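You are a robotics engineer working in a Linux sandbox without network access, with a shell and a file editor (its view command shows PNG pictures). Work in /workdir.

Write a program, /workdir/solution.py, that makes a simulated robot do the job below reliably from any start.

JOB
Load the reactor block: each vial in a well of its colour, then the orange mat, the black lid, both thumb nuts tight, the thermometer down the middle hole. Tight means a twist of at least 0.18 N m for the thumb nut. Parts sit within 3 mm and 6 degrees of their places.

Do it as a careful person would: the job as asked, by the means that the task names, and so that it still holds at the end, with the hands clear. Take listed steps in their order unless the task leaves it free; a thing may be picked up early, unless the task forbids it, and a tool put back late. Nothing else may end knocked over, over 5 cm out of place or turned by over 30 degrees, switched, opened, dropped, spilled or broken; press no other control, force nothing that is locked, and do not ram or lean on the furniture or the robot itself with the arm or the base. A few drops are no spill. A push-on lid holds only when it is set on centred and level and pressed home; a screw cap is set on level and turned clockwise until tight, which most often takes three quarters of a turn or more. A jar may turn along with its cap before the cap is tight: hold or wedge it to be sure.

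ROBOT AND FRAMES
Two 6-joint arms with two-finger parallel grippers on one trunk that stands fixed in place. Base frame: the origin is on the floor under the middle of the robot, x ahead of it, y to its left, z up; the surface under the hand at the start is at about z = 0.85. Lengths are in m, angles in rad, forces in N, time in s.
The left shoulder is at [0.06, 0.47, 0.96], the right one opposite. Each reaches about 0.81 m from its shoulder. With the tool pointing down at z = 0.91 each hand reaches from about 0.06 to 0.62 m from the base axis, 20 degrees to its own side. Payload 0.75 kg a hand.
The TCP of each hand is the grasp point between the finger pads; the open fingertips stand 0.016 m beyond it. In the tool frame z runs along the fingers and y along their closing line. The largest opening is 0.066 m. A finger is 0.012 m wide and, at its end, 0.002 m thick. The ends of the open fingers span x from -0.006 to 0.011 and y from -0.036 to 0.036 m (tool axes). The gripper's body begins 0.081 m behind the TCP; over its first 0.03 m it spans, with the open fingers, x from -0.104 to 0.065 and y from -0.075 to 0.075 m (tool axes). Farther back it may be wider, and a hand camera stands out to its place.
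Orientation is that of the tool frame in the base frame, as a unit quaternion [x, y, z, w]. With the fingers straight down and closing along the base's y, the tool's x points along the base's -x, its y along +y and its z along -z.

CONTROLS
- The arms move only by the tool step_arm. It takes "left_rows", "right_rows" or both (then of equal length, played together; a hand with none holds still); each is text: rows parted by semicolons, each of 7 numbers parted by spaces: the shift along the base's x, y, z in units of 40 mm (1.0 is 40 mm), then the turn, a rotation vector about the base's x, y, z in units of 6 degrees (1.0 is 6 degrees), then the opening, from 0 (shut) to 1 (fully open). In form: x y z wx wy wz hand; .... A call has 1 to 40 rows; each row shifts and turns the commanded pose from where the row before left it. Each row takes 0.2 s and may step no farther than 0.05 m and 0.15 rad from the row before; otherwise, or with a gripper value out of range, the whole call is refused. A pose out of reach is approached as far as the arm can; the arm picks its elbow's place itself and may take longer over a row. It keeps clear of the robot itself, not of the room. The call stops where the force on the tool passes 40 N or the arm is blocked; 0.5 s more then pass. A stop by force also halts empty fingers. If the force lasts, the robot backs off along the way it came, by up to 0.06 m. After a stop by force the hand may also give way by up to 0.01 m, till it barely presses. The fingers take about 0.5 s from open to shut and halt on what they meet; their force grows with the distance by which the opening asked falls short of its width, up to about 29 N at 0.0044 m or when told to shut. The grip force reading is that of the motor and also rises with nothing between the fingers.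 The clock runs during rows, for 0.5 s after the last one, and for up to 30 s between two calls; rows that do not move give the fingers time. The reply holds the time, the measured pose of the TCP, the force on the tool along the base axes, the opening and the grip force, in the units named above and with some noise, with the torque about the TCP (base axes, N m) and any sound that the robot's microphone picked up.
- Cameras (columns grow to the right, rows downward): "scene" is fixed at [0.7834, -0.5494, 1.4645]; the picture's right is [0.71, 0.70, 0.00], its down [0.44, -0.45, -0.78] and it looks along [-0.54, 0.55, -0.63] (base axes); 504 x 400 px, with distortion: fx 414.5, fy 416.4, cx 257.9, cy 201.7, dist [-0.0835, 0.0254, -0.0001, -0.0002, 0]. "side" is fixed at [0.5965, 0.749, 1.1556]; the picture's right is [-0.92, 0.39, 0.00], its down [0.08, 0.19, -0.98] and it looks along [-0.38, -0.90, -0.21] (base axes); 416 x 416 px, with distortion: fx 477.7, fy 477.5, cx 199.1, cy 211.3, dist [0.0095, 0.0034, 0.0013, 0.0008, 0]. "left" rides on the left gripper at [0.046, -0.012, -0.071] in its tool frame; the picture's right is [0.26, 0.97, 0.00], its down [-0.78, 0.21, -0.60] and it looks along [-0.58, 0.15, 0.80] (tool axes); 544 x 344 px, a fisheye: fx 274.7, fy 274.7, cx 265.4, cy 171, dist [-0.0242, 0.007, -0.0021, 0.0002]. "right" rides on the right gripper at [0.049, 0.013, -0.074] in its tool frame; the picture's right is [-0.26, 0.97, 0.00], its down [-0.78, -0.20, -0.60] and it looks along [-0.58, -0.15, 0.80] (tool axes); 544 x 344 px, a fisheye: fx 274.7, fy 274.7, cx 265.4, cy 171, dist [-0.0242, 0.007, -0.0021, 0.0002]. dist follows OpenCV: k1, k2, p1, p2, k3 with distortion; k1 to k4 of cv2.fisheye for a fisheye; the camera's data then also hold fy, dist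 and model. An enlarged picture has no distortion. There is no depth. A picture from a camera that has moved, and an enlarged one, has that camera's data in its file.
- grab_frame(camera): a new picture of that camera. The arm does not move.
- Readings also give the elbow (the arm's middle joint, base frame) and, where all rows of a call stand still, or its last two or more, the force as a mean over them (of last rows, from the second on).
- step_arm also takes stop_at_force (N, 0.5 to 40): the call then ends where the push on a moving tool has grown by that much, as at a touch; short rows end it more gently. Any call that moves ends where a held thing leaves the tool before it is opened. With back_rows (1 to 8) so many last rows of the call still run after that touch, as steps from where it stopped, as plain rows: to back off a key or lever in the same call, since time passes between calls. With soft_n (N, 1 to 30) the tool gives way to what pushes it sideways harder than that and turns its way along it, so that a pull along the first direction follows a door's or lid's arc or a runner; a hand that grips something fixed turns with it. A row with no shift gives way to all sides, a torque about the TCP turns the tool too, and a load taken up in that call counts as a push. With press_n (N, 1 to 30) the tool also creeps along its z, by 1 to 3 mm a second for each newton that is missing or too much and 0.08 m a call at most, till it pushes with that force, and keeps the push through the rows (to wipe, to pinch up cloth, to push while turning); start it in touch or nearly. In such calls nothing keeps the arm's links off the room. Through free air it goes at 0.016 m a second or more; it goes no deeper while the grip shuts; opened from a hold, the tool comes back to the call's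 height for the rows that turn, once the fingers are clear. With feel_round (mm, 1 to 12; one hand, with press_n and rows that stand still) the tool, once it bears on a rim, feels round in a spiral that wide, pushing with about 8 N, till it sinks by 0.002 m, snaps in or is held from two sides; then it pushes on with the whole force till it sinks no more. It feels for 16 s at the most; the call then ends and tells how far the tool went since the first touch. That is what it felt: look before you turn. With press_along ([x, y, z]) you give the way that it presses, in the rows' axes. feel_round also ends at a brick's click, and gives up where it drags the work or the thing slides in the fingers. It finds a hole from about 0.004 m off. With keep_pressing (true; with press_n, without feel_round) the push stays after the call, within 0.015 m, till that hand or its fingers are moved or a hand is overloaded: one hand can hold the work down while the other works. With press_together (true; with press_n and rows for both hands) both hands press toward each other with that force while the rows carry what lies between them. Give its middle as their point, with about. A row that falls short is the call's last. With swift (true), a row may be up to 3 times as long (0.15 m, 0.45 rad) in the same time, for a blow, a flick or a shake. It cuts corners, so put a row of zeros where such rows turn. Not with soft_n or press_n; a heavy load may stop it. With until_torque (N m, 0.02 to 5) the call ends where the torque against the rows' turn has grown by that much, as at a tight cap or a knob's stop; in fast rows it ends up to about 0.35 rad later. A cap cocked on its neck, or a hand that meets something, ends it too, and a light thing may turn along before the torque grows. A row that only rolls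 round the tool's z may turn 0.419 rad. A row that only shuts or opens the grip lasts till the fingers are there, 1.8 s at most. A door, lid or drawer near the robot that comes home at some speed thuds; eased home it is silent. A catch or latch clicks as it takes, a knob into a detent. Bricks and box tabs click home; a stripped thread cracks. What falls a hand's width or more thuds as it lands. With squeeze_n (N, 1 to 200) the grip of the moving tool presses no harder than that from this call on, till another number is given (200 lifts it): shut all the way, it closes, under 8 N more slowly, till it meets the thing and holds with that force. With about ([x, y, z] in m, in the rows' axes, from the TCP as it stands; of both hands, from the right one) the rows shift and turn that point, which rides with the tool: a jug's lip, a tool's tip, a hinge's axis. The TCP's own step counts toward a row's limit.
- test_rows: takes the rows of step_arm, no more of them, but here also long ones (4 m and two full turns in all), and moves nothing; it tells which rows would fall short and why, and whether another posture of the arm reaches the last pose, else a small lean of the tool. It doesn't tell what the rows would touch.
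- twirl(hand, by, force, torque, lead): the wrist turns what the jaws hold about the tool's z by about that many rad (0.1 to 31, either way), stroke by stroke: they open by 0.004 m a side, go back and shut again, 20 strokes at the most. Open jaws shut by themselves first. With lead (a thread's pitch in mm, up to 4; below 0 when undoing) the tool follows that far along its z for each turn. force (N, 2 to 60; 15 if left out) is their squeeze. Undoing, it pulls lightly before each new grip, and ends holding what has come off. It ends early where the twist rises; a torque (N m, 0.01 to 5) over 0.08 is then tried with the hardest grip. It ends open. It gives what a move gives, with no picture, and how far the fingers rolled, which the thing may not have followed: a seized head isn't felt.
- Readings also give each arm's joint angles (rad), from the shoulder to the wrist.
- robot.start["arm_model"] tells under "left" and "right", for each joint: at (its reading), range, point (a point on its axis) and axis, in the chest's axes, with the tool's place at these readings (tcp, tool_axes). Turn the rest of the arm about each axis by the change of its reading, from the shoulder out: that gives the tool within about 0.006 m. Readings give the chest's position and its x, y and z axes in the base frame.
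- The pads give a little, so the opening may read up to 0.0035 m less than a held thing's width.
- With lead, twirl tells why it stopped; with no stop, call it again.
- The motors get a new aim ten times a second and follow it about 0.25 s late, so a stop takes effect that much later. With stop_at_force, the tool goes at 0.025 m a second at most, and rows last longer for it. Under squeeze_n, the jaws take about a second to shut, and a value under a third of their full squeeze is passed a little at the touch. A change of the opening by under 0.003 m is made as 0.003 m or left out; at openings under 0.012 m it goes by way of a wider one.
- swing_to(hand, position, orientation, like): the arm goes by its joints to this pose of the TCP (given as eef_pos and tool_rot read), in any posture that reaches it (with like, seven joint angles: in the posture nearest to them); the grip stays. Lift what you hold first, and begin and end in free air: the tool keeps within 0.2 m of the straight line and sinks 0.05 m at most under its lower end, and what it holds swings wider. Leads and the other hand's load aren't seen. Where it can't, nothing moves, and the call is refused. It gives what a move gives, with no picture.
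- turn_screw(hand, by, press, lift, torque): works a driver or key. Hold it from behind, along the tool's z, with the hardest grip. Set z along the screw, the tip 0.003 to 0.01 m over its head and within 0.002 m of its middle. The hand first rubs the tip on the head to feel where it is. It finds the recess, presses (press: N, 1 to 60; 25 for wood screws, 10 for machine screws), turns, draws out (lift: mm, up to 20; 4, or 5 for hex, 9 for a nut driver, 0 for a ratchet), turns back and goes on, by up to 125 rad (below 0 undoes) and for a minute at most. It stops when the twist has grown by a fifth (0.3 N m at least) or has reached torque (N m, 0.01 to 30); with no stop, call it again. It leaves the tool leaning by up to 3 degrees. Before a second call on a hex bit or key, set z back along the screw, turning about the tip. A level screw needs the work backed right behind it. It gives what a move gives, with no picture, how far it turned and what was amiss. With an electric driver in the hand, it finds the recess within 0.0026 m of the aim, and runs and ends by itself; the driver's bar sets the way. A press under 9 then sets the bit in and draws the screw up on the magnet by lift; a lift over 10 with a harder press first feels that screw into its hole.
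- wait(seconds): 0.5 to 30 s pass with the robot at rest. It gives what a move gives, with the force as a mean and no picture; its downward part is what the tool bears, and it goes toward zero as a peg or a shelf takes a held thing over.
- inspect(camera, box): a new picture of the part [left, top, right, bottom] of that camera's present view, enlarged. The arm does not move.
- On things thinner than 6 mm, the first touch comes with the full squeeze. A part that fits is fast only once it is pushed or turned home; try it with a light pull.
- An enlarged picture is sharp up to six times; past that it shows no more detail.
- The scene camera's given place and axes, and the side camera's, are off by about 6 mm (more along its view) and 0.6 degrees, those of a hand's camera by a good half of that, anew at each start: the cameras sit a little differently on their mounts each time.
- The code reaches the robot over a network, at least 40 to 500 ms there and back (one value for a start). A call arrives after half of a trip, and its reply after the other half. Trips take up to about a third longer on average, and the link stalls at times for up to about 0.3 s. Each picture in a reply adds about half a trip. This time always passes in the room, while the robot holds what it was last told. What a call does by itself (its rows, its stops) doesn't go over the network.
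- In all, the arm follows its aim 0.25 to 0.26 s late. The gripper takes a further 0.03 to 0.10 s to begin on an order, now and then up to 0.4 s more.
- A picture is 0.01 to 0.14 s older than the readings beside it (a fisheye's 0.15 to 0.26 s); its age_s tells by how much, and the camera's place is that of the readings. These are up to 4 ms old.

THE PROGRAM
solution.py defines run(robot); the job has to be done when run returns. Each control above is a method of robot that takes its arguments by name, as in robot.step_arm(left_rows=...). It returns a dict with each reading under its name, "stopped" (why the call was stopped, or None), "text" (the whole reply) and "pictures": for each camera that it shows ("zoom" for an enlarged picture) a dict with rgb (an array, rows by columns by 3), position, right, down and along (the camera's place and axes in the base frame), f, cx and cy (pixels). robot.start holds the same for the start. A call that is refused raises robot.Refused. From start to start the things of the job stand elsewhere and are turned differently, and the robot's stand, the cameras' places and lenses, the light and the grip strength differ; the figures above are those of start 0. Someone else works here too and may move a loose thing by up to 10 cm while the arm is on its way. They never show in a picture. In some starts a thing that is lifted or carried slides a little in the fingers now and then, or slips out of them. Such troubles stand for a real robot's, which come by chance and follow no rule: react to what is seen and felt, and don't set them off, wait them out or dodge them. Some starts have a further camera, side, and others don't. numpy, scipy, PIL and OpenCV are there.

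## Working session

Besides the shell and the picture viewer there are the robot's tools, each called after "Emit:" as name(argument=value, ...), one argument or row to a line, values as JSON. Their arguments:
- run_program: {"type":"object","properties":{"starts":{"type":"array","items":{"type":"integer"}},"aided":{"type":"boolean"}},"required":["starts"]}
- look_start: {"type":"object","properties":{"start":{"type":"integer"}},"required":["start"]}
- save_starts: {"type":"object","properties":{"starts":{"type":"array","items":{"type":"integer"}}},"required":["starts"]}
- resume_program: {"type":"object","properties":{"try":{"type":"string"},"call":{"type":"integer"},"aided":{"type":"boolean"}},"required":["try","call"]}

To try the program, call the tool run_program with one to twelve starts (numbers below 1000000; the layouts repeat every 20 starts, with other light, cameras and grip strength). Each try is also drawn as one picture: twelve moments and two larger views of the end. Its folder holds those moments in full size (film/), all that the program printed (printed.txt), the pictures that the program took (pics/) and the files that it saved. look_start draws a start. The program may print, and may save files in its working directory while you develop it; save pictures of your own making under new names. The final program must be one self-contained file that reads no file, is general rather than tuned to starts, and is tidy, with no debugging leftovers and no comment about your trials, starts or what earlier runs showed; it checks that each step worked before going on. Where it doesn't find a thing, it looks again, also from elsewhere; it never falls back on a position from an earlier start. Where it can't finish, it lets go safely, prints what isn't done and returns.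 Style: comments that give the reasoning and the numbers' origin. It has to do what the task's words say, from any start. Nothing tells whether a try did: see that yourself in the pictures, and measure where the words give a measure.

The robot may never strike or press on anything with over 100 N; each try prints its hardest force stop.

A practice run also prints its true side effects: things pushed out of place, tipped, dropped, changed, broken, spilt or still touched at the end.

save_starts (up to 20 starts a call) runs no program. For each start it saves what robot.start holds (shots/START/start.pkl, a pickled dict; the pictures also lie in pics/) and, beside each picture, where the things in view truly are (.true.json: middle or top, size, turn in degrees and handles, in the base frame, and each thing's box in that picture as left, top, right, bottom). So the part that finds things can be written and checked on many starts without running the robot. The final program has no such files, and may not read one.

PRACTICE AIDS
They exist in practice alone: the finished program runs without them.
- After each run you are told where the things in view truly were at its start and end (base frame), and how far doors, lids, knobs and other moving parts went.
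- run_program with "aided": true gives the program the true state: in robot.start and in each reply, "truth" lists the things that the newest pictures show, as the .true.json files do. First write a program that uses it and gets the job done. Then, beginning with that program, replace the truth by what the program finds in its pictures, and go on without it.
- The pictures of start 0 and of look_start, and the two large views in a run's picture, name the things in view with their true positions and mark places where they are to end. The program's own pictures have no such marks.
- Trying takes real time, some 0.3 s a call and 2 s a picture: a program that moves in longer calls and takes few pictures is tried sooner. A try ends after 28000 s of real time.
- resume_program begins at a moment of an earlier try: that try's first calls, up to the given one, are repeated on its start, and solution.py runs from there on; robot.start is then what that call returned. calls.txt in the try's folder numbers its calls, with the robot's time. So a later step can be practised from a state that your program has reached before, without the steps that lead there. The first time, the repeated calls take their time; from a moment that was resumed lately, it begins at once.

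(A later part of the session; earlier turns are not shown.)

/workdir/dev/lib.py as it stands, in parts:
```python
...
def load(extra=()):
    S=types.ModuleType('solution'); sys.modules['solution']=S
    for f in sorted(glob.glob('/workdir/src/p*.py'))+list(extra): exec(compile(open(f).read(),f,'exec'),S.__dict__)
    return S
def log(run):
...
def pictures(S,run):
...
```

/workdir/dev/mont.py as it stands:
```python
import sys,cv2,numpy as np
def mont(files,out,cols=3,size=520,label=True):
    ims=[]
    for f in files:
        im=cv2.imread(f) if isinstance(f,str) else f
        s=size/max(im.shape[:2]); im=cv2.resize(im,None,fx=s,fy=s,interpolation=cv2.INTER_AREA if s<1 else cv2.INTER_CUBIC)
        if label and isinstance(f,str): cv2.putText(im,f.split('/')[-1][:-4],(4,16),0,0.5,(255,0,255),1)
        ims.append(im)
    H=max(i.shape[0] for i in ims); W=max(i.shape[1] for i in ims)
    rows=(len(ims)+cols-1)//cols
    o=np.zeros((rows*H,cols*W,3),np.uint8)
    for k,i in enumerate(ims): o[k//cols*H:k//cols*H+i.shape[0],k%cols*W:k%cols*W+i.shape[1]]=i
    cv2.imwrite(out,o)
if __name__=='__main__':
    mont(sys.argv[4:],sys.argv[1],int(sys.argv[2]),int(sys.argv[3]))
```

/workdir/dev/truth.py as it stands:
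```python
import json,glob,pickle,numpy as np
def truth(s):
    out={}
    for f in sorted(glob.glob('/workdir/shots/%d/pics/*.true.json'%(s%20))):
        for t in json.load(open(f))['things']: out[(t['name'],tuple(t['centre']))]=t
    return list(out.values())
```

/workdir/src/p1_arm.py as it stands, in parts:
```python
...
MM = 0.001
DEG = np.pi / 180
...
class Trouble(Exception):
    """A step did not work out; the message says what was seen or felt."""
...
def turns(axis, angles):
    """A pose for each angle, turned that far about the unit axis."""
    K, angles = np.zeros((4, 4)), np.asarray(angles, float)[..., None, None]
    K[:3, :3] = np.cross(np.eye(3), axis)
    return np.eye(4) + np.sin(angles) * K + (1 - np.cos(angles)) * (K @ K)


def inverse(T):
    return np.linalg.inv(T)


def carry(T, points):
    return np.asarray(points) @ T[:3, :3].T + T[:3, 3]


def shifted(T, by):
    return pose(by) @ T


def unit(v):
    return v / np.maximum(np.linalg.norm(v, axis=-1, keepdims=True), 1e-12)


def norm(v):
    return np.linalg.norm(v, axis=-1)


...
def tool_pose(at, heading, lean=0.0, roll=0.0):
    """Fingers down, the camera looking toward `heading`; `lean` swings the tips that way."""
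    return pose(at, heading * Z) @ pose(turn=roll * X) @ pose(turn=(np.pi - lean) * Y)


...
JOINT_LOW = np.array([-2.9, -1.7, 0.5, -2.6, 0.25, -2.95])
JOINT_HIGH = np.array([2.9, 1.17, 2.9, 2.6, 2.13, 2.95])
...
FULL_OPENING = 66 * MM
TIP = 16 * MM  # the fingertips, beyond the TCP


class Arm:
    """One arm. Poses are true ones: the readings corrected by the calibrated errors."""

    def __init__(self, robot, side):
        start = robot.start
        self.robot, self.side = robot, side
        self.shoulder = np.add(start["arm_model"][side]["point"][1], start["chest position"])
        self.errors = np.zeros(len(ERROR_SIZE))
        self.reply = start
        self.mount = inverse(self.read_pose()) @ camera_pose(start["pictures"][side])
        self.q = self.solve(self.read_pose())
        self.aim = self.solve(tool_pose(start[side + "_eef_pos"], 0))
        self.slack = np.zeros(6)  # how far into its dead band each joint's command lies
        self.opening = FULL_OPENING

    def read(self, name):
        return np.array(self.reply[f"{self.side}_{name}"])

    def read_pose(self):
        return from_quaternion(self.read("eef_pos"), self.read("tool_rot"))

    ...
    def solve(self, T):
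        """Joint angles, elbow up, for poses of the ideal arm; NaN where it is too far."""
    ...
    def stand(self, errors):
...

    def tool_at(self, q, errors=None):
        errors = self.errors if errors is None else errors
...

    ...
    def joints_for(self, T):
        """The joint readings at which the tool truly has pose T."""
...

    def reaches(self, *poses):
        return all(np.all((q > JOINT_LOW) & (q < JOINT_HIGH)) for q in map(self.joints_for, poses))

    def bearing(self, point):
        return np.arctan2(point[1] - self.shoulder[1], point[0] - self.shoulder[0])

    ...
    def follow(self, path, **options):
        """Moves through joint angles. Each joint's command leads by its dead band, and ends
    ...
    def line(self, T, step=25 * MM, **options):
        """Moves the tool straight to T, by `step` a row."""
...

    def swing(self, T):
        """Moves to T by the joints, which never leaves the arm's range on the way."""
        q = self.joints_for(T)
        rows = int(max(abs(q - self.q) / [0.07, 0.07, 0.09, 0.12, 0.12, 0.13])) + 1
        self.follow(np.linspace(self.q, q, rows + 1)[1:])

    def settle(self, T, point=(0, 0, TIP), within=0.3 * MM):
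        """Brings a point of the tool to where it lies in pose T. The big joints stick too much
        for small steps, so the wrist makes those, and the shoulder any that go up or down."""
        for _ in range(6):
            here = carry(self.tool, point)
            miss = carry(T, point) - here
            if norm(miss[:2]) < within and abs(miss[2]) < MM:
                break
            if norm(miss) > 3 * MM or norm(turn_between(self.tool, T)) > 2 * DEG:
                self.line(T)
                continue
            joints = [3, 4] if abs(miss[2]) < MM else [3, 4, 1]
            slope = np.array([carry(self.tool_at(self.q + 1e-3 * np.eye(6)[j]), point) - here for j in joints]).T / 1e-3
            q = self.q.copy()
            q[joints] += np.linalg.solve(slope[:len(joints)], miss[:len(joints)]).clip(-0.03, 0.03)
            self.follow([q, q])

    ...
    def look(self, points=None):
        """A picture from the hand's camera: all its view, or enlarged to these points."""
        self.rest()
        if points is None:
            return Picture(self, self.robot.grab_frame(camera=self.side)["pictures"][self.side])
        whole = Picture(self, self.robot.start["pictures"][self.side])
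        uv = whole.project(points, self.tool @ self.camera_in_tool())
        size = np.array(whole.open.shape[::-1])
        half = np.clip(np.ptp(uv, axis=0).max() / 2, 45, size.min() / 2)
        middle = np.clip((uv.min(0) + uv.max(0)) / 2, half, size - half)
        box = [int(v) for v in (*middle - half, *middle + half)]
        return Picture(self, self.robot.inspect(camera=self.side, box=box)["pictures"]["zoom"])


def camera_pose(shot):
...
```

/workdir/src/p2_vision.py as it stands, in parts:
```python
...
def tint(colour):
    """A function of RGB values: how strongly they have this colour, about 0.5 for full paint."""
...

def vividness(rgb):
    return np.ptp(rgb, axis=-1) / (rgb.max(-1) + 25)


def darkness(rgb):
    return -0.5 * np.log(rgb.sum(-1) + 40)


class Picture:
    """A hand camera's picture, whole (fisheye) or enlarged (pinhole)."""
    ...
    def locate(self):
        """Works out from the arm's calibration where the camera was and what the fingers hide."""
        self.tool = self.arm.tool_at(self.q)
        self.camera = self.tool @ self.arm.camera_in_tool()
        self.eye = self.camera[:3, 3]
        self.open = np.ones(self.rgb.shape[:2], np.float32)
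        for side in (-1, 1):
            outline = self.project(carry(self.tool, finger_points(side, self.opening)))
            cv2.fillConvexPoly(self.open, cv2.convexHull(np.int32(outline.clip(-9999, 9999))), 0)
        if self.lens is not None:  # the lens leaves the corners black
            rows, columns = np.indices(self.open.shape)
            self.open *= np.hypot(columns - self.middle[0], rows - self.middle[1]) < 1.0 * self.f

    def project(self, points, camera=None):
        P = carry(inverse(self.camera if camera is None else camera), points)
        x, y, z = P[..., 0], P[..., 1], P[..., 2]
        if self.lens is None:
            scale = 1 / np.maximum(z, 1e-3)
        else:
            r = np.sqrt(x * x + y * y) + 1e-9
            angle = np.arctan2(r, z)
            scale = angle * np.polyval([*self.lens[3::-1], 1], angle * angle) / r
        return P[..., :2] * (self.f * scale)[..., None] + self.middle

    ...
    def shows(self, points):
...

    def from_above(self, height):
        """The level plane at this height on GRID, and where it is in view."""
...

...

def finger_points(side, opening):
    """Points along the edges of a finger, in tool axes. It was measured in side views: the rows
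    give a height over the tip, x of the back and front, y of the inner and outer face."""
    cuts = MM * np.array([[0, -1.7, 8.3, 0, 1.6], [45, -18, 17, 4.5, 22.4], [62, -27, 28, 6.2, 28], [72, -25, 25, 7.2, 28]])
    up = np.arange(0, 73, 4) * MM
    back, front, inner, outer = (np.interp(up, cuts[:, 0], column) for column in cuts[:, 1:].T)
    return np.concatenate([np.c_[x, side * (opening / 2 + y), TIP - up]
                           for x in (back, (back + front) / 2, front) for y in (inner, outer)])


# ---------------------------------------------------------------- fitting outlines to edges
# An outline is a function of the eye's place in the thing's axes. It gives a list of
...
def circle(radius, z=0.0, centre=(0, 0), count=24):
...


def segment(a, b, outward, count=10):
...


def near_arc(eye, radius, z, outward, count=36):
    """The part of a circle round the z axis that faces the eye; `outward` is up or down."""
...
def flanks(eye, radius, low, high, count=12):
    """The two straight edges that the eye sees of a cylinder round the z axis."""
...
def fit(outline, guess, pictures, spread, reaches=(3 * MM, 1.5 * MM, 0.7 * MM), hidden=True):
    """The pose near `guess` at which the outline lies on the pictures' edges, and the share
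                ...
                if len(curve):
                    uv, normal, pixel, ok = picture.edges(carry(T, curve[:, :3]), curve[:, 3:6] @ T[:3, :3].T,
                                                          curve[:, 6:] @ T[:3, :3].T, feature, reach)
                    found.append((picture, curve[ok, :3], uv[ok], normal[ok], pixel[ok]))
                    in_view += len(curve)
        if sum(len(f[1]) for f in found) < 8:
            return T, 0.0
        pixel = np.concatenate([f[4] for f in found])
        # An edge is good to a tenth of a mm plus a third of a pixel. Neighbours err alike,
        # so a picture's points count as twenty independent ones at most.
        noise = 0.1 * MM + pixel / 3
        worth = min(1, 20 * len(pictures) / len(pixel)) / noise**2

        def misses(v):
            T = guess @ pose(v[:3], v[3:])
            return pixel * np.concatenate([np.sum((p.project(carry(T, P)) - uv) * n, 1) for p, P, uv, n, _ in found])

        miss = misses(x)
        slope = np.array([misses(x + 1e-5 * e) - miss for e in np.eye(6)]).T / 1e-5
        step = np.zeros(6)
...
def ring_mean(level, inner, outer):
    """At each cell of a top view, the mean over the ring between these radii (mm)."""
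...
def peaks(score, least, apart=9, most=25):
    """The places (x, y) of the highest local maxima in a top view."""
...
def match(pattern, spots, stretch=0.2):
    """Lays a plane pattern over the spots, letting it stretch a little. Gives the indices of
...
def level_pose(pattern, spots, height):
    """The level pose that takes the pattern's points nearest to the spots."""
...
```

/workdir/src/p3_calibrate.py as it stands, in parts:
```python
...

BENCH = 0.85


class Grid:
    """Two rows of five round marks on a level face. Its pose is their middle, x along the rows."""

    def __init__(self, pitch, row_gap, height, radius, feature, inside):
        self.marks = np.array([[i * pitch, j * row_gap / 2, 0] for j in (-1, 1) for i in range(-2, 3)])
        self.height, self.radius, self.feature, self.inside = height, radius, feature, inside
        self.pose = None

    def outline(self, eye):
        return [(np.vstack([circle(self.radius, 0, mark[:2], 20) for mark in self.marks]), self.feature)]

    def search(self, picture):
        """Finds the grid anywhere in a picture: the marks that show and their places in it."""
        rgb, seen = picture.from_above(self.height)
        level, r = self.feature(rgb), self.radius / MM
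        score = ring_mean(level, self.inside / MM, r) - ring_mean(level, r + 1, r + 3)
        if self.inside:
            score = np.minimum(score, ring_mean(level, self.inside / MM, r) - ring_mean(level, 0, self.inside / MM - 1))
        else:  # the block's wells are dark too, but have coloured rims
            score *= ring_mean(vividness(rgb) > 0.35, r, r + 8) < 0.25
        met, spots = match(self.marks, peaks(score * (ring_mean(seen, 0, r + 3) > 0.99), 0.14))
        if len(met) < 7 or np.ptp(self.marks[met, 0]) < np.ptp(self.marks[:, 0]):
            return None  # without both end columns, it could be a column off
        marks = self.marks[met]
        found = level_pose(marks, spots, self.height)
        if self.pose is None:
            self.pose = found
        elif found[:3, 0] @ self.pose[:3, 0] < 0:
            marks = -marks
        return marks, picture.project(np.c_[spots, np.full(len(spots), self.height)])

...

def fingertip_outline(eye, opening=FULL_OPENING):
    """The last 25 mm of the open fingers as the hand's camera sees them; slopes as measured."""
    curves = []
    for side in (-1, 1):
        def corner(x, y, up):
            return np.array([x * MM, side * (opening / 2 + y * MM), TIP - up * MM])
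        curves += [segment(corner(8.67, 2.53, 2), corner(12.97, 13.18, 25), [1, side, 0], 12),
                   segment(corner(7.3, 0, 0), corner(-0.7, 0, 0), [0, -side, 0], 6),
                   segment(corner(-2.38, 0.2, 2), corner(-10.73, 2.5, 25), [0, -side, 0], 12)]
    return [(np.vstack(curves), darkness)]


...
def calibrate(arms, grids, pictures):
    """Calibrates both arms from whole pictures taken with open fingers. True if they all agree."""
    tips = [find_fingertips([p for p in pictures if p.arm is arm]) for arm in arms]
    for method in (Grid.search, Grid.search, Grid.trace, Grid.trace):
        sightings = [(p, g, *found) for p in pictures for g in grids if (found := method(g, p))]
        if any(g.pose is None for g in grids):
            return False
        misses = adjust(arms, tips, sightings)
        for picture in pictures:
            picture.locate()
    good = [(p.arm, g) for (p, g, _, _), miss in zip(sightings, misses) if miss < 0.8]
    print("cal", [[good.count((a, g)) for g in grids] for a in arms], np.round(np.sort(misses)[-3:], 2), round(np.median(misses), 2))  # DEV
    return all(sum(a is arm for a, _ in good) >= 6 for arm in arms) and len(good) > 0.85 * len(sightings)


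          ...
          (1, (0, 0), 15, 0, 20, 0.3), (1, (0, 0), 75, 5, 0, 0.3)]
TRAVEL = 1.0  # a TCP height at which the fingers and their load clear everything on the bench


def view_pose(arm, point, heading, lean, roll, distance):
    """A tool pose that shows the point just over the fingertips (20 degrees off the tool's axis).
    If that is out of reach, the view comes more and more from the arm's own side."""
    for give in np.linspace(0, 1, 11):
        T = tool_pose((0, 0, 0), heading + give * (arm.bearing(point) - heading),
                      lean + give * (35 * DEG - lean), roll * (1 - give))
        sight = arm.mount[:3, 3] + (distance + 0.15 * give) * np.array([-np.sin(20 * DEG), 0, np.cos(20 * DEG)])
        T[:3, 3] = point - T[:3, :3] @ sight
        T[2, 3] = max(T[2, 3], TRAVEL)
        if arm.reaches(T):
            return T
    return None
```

View /workdir/v/a.png

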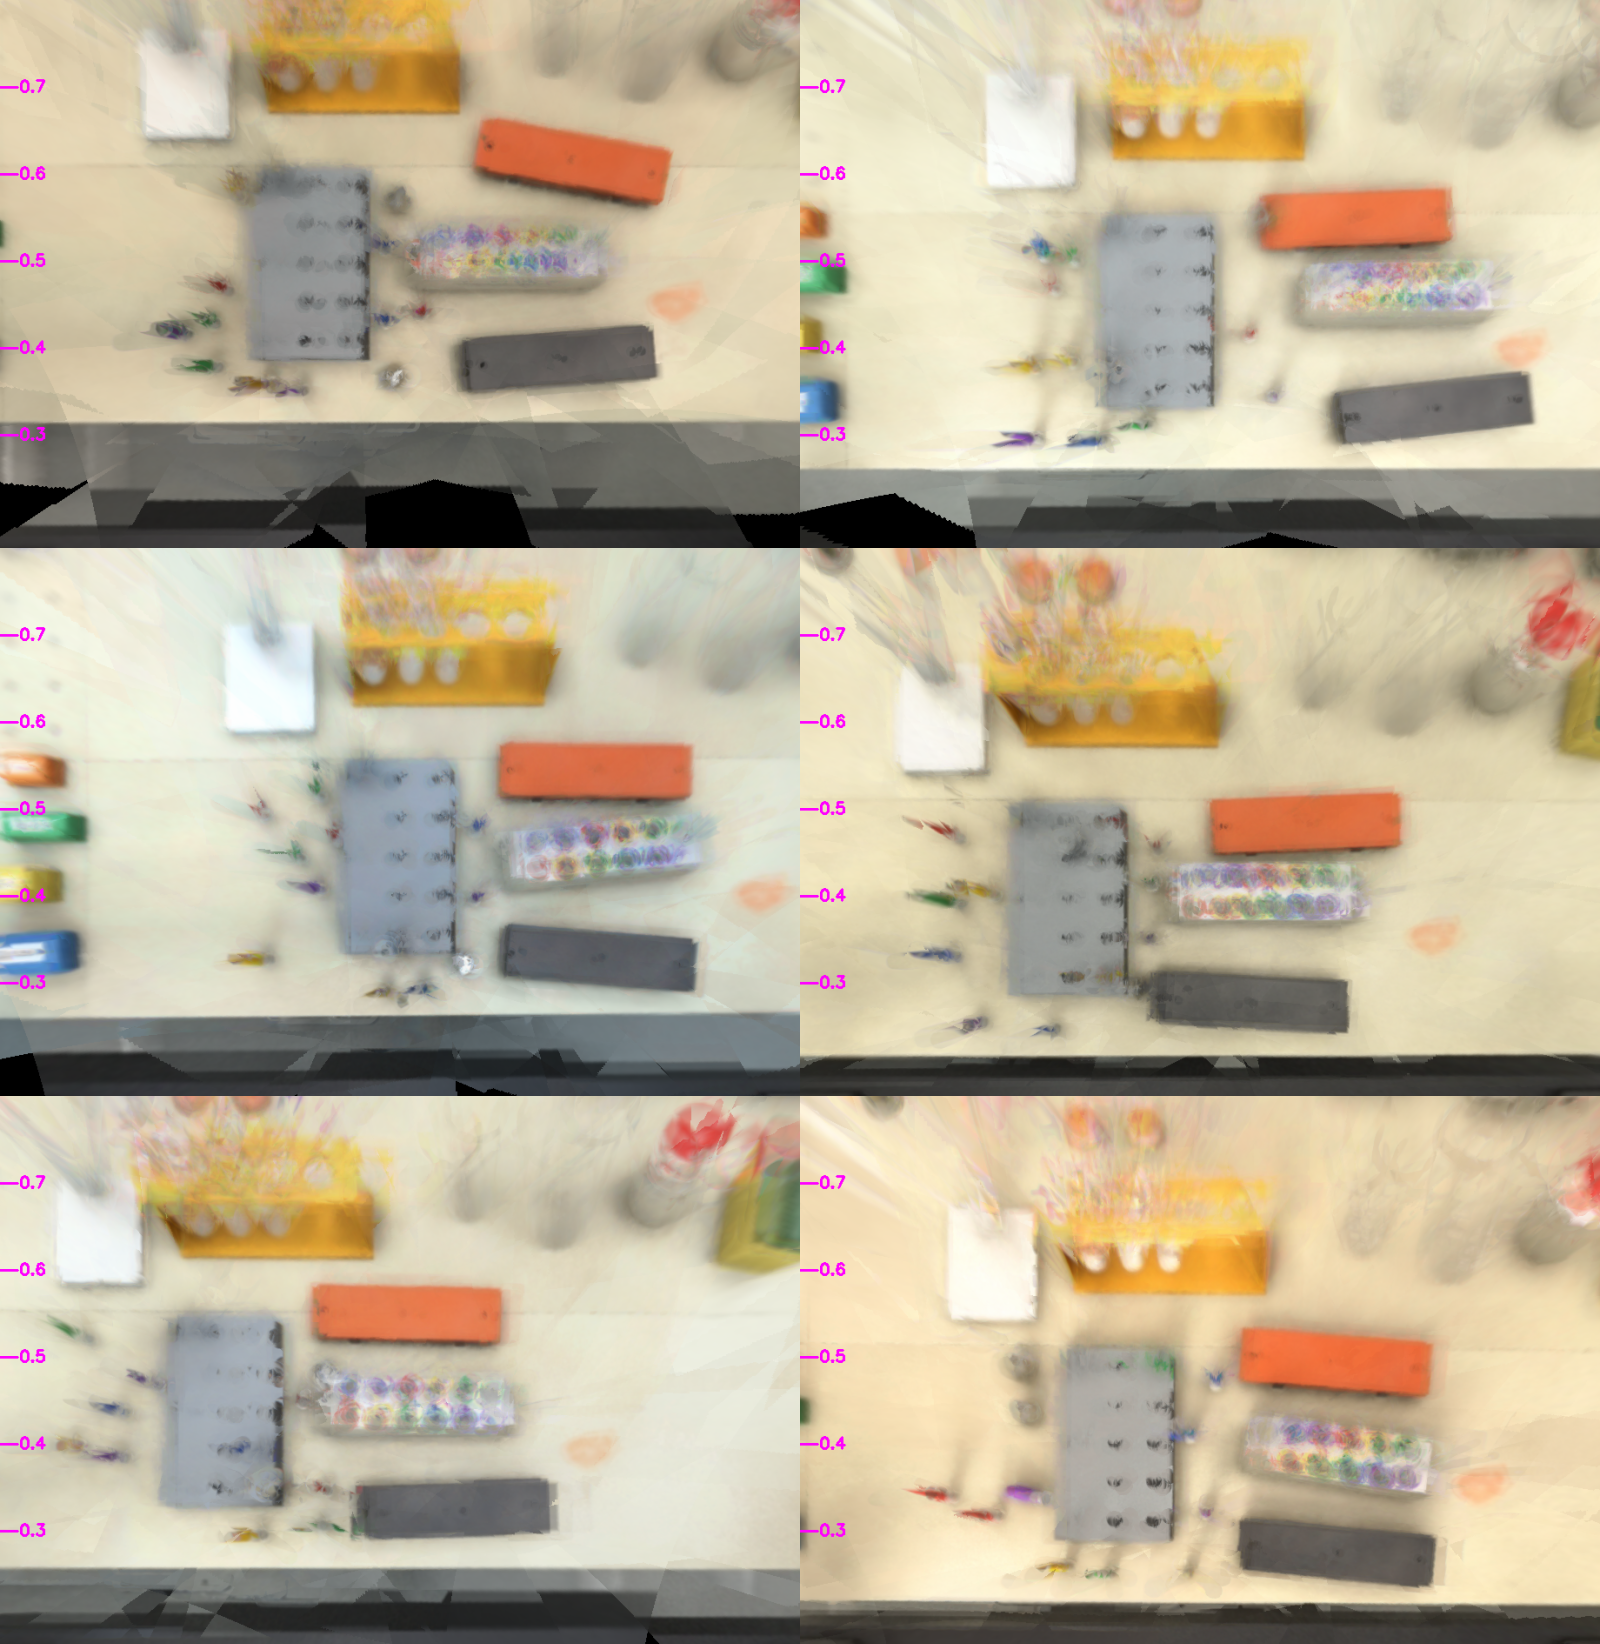

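```bash
cd /workdir
python3 - <<'E'
p='/workdir/src/p1_arm.py'; s=open(p).read()
s=s.replace('''        self.reply = start
        self.mount = inverse(self.read_pose()) @ camera_pose(start["pictures"][side])
''','''        self.reply, self.first_shot = start, start["pictures"][side]
        self.mount = inverse(self.read_pose()) @ camera_pose(self.first_shot)
''')
s=s.replace('''whole = Picture(self, self.robot.start["pictures"][self.side])''','whole = Picture(self, self.first_shot)')
s=s.replace('''        self.opening = FULL_OPENING

''','''        self.opening = FULL_OPENING
        self.load, self.held = None, None  # what it holds, and that thing's pose in the tool's axes

''')
old=s[s.index('    def reaches(self'):s.index('    def bearing')]
s=s.replace(old,'''    def room(self, T):
        """How far (rad) the joints stay within their ranges at these poses; below 0 if they don't."""
        q = self.solve(inverse(self.stand(self.errors)) @ T) - self.errors[:6]
        return np.nan_to_num(np.minimum(q - JOINT_LOW, JOINT_HIGH - q).min(-1), nan=-1)

''')
old=s[s.index('    def swing(self'):s.index('    def settle')]
s=s.replace(old,'''    def lowest(self, T):
        """The height of the lowest point of the fingers and their load at pose T."""
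        points = finger_points(self.opening).reshape(-1, 3)
        if self.load:
            points = np.vstack([points, carry(self.held, self.load.hull)])
        return carry(T, points)[:, 2].min()

    def over(self, T):
        """T raised to a safe height, with the tips swung outward if the arm is too short for that."""
        at = T[:3, 3]
        for lean in np.arange(0, 50, 4) * DEG:
            high = pose(at, lean * np.cross(unit((at - self.shoulder) * [1, 1, 0]), Z)) @ shifted(T, -at)
            high = shifted(high, max(SAFE_HEIGHT - self.lowest(high), 0) * Z)
            if self.room(high) > 0:
                return high
        raise Trouble("a place is out of reach")

    def swing(self, T):
        """Goes to T over everything on the bench: up, across by the joints (which never leaves
        their ranges), and down."""
        if self.lowest(self.tool) < SAFE_HEIGHT - 5 * MM:
            self.line(self.over(self.tool))
        high = self.over(T)
        goal = self.joints_for(high)
        rows = int(max(abs(goal - self.q) / [0.07, 0.07, 0.09, 0.12, 0.12, 0.13])) + 1
        path = np.linspace(self.q, goal, rows + 1)[1:]
        for q in path[:-1]:  # where that way sags, the shoulder lifts
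            tool = self.tool_at(q)
            q[1] -= max(SAFE_HEIGHT - self.lowest(tool), 0) / norm((tool[:3, 3] - self.shoulder)[:2])
        self.follow(path)
        if high[2, 3] > T[2, 3] + MM:
            self.line(T)

''')
s=s.replace("TIP = 16 * MM  # the fingertips, beyond the TCP\n",'''TIP = 16 * MM  # the fingertips, beyond the TCP
PAD = np.array([3 * MM, 0, TIP - 2 * MM])  # the fingers slope inward, so they pinch here, with their tips
BENCH = 0.85
SAFE_HEIGHT = 0.96  # 2 cm over the tallest part, the thermometer in its tube


def finger_points(opening):
    """Points over each finger, in tool axes. They were measured in side views: the rows give
    a height over the tip, x of the back and front, y of the inner and outer face."""
    cuts = MM * np.array([[0, -1.7, 8.3, 0, 1.6], [45, -18, 17, 4.5, 22.4], [62, -27, 28, 6.2, 28], [72, -25, 25, 7.2, 28]])
    up = np.arange(0, 73, 4) * MM
    back, front, inner, outer = (np.interp(up, cuts[:, 0], column) for column in cuts[:, 1:].T)
    finger = np.concatenate([np.c_[x, opening / 2 + y, TIP - up] for x in np.linspace(back, front, 4) for y in (inner, outer)])
    return np.array([finger, finger * [1, -1, 1]])


def hand_points(opening):
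    """The fingers and the underside of the gripper's body: the rail with the camera, and the nose."""
    rail, nose = np.mgrid[-31:66:8, -78:79:13, -72:-71], np.mgrid[-104:-31:12, -52:53:13, -81:-80]
    return np.vstack([*finger_points(opening), MM * rail.reshape(3, -1).T, MM * nose.reshape(3, -1).T])
''')
s=s.replace('''def carry(T, points):
    return np.asarray(points) @ T[:3, :3].T + T[:3, 3]
''','''def carry(T, points):
    return np.asarray(points) @ T[:3, :3].T + T[:3, 3]
''')
s=s.replace("def settle(self, T, point=(0, 0, TIP), within","def settle(self, T, point=PAD, within")
open(p,'w').write(s)

p='/workdir/src/p2_vision.py'; s=open(p).read()
old=s[s.index('def finger_points'):s.index('# ---------------------------------------------------------------- fitting outlines')]
s=s.replace(old,'')
s=s.replace('''        for side in (-1, 1):
            outline = self.project(carry(self.tool, finger_points(side, self.opening)))
            cv2.fillConvexPoly(self.open, cv2.convexHull(np.int32(outline.clip(-9999, 9999))), 0)
''','''        self.open = self.without(*(carry(self.tool, finger) for finger in finger_points(self.opening))).open
''')
s=s.replace('''    def project(self, points, camera=None):''','''    def without(self, *bodies):
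        """This picture, less what these convex bodies (given as points) hide."""
        other = copy.copy(self)
        other.open = self.open.copy()
        for points in bodies:
            outline = cv2.convexHull(np.int32(self.project(points).clip(-9999, 9999)))
            cv2.fillConvexPoly(other.open, outline, 0)
            cv2.polylines(other.open, [outline], True, 0, int(self.f / 150) + 1)
        return other

    def project(self, points, camera=None):''')
s=s.replace('''        noise = 0.1 * MM + pixel / 3
''','''        noise = (0.1 * MM if len(pictures) == 1 else 0.3 * MM) + pixel / 3
''')
s=s.replace('''        # An edge is good to a tenth of a mm plus a third of a pixel. Neighbours err alike,
        # so a picture's points count as twenty independent ones at most.
''','''        # An edge is good to a third of a pixel plus 0.1 mm, or 0.3 mm between views. Neighbours
        # err alike, so a picture's points count as twenty independent ones at most.
''')
s=s.replace('''def vividness(rgb):''','''def lightness(rgb):
    return 0.5 * np.log(rgb.sum(-1) + 40)


def vividness(rgb):''').replace('''    return -0.5 * np.log(rgb.sum(-1) + 40)
''','''    return -lightness(rgb)
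''')
open(p,'w').write(s)

p='/workdir/src/p3_calibrate.py'; s=open(p).read()
s=s.replace("BENCH = 0.85\n\n\n","\n")
old=s[s.index('    def search(self, picture):'):s.index('def fingertip_outline')]
s=s.replace(old,'''    def spot(self, picture):
        """The grid's pose, the marks that show and their places, if it is anywhere in the picture."""
        rgb, seen = picture.from_above(self.height)
        level, r = self.feature(rgb), self.radius / MM
        score = ring_mean(level, self.inside / MM, r) - ring_mean(level, r + 1, r + 3)
        if self.inside:
            score = np.minimum(score, ring_mean(level, self.inside / MM, r) - ring_mean(level, 0, self.inside / MM - 1))
        else:  # the block's wells are dark too, but have coloured rims
            score *= ring_mean(vividness(rgb) > 0.25, 0, 25) < 0.1
        met, spots = match(self.marks, peaks(score * (ring_mean(seen, 0, r + 3) > 0.99), 0.14))
        if len(met) < 7 or np.ptp(self.marks[met, 0]) < np.ptp(self.marks[:, 0]):
            return None  # without both end columns, it could be a column off
        found = level_pose(self.marks[met], spots, self.height)
        return found, self.marks[met], picture.project(np.c_[spots, np.full(len(spots), self.height)])

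    def search(self, pictures):
        """Finds the grid afresh. Gives the sightings that agree: (picture, grid, marks, places)."""
        found = [(picture, *spot) for picture in pictures if (spot := self.spot(picture))]
        if found:
            middles = np.array([T[:3, 3] for _, T, _, _ in found])
            T = found[np.argmin(norm(middles - middles[:, None]).sum(1))][1]
            self.pose = T if T[:3, 0] @ self.lengthwise > 0 else T @ turns(Z, np.pi)
        return [(picture, self, marks * np.sign(T[:3, 0] @ self.pose[:3, 0]), uv)
                for picture, T, marks, uv in found if norm(T[:3, 3] - self.pose[:3, 3]) < 0.08]

    def trace(self, pictures):
        """The same, finer, by the marks' edges near where they are expected."""
        sightings = []
        for picture in pictures:
            marks = self.marks[picture.shows(carry(self.pose, self.marks))]
            if len(marks) >= 5:
                T, support = fit(self.outline, self.pose, [picture], [4 * MM] * 3 + [2 * DEG] * 3)
                if support > 0.6:
                    sightings.append((picture, self, marks, picture.project(carry(T, marks))))
        return sightings


''')
s=s.replace('''    def __init__(self, pitch, row_gap, height, radius, feature, inside):
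        self.marks = np.array([[i * pitch, j * row_gap / 2, 0] for j in (-1, 1) for i in range(-2, 3)])
        self.height, self.radius, self.feature, self.inside = height, radius, feature, inside
        self.pose = None
''','''    pose = None

    def __init__(self):
        self.marks = self.pitch * np.array([[i, j, 0] for j in (-0.5, 0.5) for i in range(-2, 3)])
''')
s=s.replace("        sightings = [(p, g, *found) for p in pictures for g in grids if (found := method(g, p))]\n        if any(g.pose is None for g in grids):",
"        sightings = [found for grid in grids for found in method(grid, pictures)]\n        if len({grid for _, grid, _, _ in sightings}) < len(grids):")
s=s.replace("TRAVEL = 1.0  # a TCP height at which the fingers and their load clear everything on the bench\n","")
s=s.replace("T[2, 3] = max(T[2, 3], TRAVEL)\n        if arm.reaches(T):","T[2, 3] += max(SAFE_HEIGHT + 0.02 - arm.lowest(T), 0)\n        if arm.room(T) > 0.03:")
open(p,'w').write(s)
E
cat > src/p4_things.py <<'E'


# ---------------------------------------------------------------- the things
# All sizes were measured in enlarged pictures. A loose thing's origin is the middle of its
# underside, with z up as it is to sit on the block.

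COLOURS = ("red", "yellow", "green", "blue", "purple")
BLOCK_TOP, RACK_TOP = 0.8843, 0.868
STUD_TOP = 0.933


def prism(T, half_length, half_width, top, radius=0.0):
    """An obstacle: a rounded rectangle about T's origin that stands up to the height `top`."""
    return [T[0, 3], T[1, 3], np.arctan2(T[1, 0], T[0, 0]), half_length, half_width, radius, top]


def gap(points, prisms):
    """How far each point is from the nearest prism. Heights are surer than places, and count double."""
    x, y, heading, half_length, half_width, radius, top = np.transpose(prisms)
    d = ((points[..., :2] @ [1, 1j])[..., None] - x - 1j * y) * np.exp(-1j * heading)
    a, b = abs(d.real) - half_length, abs(d.imag) - half_width
    aside = np.hypot(a.clip(0), b.clip(0)) + np.maximum(a, b).clip(None, 0) - radius
    return np.maximum(aside, 2 * (points[..., 2:] - top)).min(-1)


def box_outline(eye, half_length, half_width, height, feature):
    """The silhouette of a box seen from above: its lower edges where the eye sees a side, else the upper."""
    edges = []
    for out, along, half, span in ((X, Y, half_length, half_width), (Y, X, half_width, half_length)):
        for sign in (-1, 1):
            middle = sign * half * out + (0 if sign * eye @ out > half else height) * Z
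            edges.append(segment(middle - span * along, middle + span * along, sign * out, int(span / (3 * MM))))
    return np.vstack(edges), feature


class Block(Grid):
    pitch, height, lengthwise = 30 * MM, BLOCK_TOP, Y
    radius, inside, feature = 12.6 * MM, 9.4 * MM, staticmethod(vividness)  # the coloured rings
    studs = np.array([[-89 * MM, 0, 0], [89 * MM, 0, 0]])

    def prisms(self):
        return [prism(self.pose, 104 * MM, 29 * MM, BLOCK_TOP),
                *(prism(self.pose @ pose(stud), 0, 0, STUD_TOP, 4 * MM) for stud in self.studs)]


class Rack(Grid):
    pitch, height, lengthwise = 42 * MM, RACK_TOP, X
    radius, inside, feature = 7.55 * MM, 0, staticmethod(darkness)  # the holes
    tube = np.array([84 * MM, 63 * MM, 0])  # holds the thermometer; two short pegs stand in line with it

    def prisms(self):
        return [prism(self.pose @ pose(21.5 * MM * Y), 104 * MM, 61.5 * MM, RACK_TOP),
                prism(self.pose @ pose(self.tube), 0, 0, 0.925, 6 * MM),
                *(prism(self.pose @ pose(self.tube * [k, 1, 0]), 0, 0, RACK_TOP + 10 * MM, 3 * MM) for k in (-1, 0))]


class Round:
    """A thing made of cylinders (radius, from, to), pinched across its axis at `grip_height`."""
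    spins = turns(Z, np.arange(0, 360, 15) * DEG)
    pose = None

    def __init__(self):
        self.hull = np.vstack([circle(r, z, count=12)[:, :3] for r, *ends in self.solids for z in ends])
        self.width = 2 * max(r for r, _, _ in self.solids)
        self.grasps = np.array([tool_pose(self.grip_height * Z, 0, lean * DEG) @ pose(-PAD) for lean in range(-170, 181, 10)])
        self.awkward = np.zeros(len(self.grasps))

    def prisms(self):
        axis = self.pose[:3, 2]
        lying, out = norm(axis[:2]), []
        for r, low, high in self.solids:
            T = pose(carry(self.pose, (low + high) / 2 * Z), np.arctan2(axis[1], axis[0]) * Z)
            half = (high - low) / 2
            out.append(prism(T, half * lying, r * lying, T[2, 3] + half * abs(axis[2]) + r * lying, r * abs(axis[2])))
        return out


def axis_pose(at, axis):
    """The pose of a round thing with its z along `axis` and its y level."""
    axis = unit(np.asarray(axis, float))
    heading = np.arctan2(axis[1], axis[0])
    return pose(at, heading * Z) @ pose(turn=np.arccos(axis[2]) * Y)


class Vial(Round):
    solids = [(7.5 * MM, 0, 45 * MM)]
    grip_height, opening, rise = 37 * MM, 30 * MM, 40 * MM
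    label = (7.7 * MM, 13.5 * MM, 41.5 * MM)

    def __init__(self, colour):
        super().__init__()
        self.colour, self.name = colour, colour + " vial"

    def outline(self, eye):
        r, low, high = self.label
        curves = flanks(eye, r, low + MM, high - MM), near_arc(eye, r, low, -1), near_arc(eye, r, high, 1)
        return [(np.vstack(curves), tint(self.colour))]


class Nut(Round):
    name = "thumb nut"
    solids = [(7.7 * MM, 0, 5 * MM), (13.4 * MM, 5 * MM, 16 * MM)]
    grip_height, opening, rise = 9 * MM, 42 * MM, 30 * MM

    def outline(self, eye):
        rim, collar, low, high = 13.05 * MM, 7.7 * MM, 4.8 * MM, 16 * MM
        steep = abs(unit(eye - 8 * MM * Z)[2])
        curves = [(flanks(eye, rim, low, high, int(2 + 10 * (1 - steep**2))), None)]
        if eye[2] > high:
            curves += [(circle(rim, high, count=36), None), (near_arc(eye, rim, low, -1), None)]
        elif eye[2] < 0:
            curves += [(circle(rim, low, count=36), None), (near_arc(eye, rim, high, 1), None), (circle(collar), None)]
        else:
            curves += [(np.vstack([near_arc(eye, rim, low, -1), near_arc(eye, rim, high, 1), near_arc(eye, collar, 0, -1)]), None)]
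        if steep > 0.4:
            curves.append((circle(3.3 * MM, high * (eye[2] > 0), count=16), darkness))
        return curves


class Thermometer(Round):
    name = "thermometer"
    solids = [(2 * MM, 0, 55 * MM), (13.5 * MM, 55 * MM, 69 * MM)]
    grip_height, opening, rise = 61 * MM, 42 * MM, 64 * MM

    def outline(self, eye):
        head = np.vstack([flanks(eye, 13.5 * MM, 57 * MM, 66 * MM, 6), near_arc(eye, 13.5 * MM, 55.5 * MM, -1)])
        dial = circle(12.15 * MM, 69 * MM, count=36) if eye[2] > 80 * MM else near_arc(eye, 12.15 * MM, 69 * MM, -1)
        return [(head, None), (dial, lightness)]


class Plate:
    """The mat or the lid: a hole for each stud and one in the middle. It is pinched across its
    width, at or near the middle, with the tips `bite` over its underside."""
    spins = turns(Z, [0, np.pi])
    width, opening, rise = 58 * MM, FULL_OPENING, 42 * MM
    pose = None

    def __init__(self, name, thickness, feature, bites):
        self.name, self.thickness, self.feature = name, thickness, feature
        self.hull = np.array(list(itertools.product((-104 * MM, 0, 104 * MM), (-29 * MM, 29 * MM), (0, thickness))))
        choices = list(itertools.product(bites, (0, 15, 30), range(0, 51, 5)))
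        self.grasps = np.array([tool_pose([-back * MM, 0, bite + 2 * MM], 0, lean * DEG) @ pose(-PAD) for bite, back, lean in choices])
        self.awkward = np.array([(bite != bites[0]) + back / 20 for bite, back, _ in choices])

    def outline(self, eye):
        holes = np.vstack([circle(3.45 * MM, self.thickness, (x * MM, 0), 12) for x in (-89, 89)])
        return [box_outline(eye, 104 * MM, 29 * MM, self.thickness, self.feature), (holes, darkness)]

    def prisms(self):
        return [prism(self.pose, 104 * MM, 29 * MM, carry(self.pose, self.hull)[:, 2].max())]
E
cat > src/p6_plan.py <<'E'


# ---------------------------------------------------------------- choosing grasps

def hand_costs(arm, thing, at, opening, obstacles, clutter):
    """For each grasp of a thing that rests at pose `at`: what it costs this arm, and the tool's
    pose. Leaning, nearness to obstacles and to the joints' limits cost; 1 is slightly awkward."""
    tools = at @ thing.spins @ thing.grasps[:, None]
    lean = np.arccos(np.clip(-tools[..., 2, 2], -1, 1))
    room = np.minimum(arm.room(tools), arm.room(shifted(tools, thing.rise * Z)))
    cost = (lean / (25 * DEG)) ** 2 + (1 - room / 0.5).clip(0) ** 2 + (tools[..., 2, 1] / 0.1) ** 2
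    cost[(room < 0.02) | (lean > 56 * DEG) | (abs(tools[..., 2, 1]) > 0.3)] = np.inf
    points = hand_points(opening)
    near = [p for p in obstacles if gap(at[:3, 3] * [1, 1, 0], [p]) < 0.2]
    for index in np.argwhere(np.isfinite(cost)):
        hand = carry(tools[tuple(index)], points)
        clear = gap(hand[hand[:, 2] < SAFE_HEIGHT], near).min()
        cost[tuple(index)] += np.inf if clear < MM else (4 * MM / clear) ** 2 + (1 - gap(hand, clutter).min() / 0.02).clip(0)
    best = np.arange(len(tools)), cost.argmin(1)
    return cost[best] + thing.awkward / 2, tools[best]
E
python3 - <<'E'
import sys; sys.path.insert(0,'/workdir/dev')
from lib import *
S=load(); print(S.hand_points(.03).shape)
E
```

```text
(536, 3)
```

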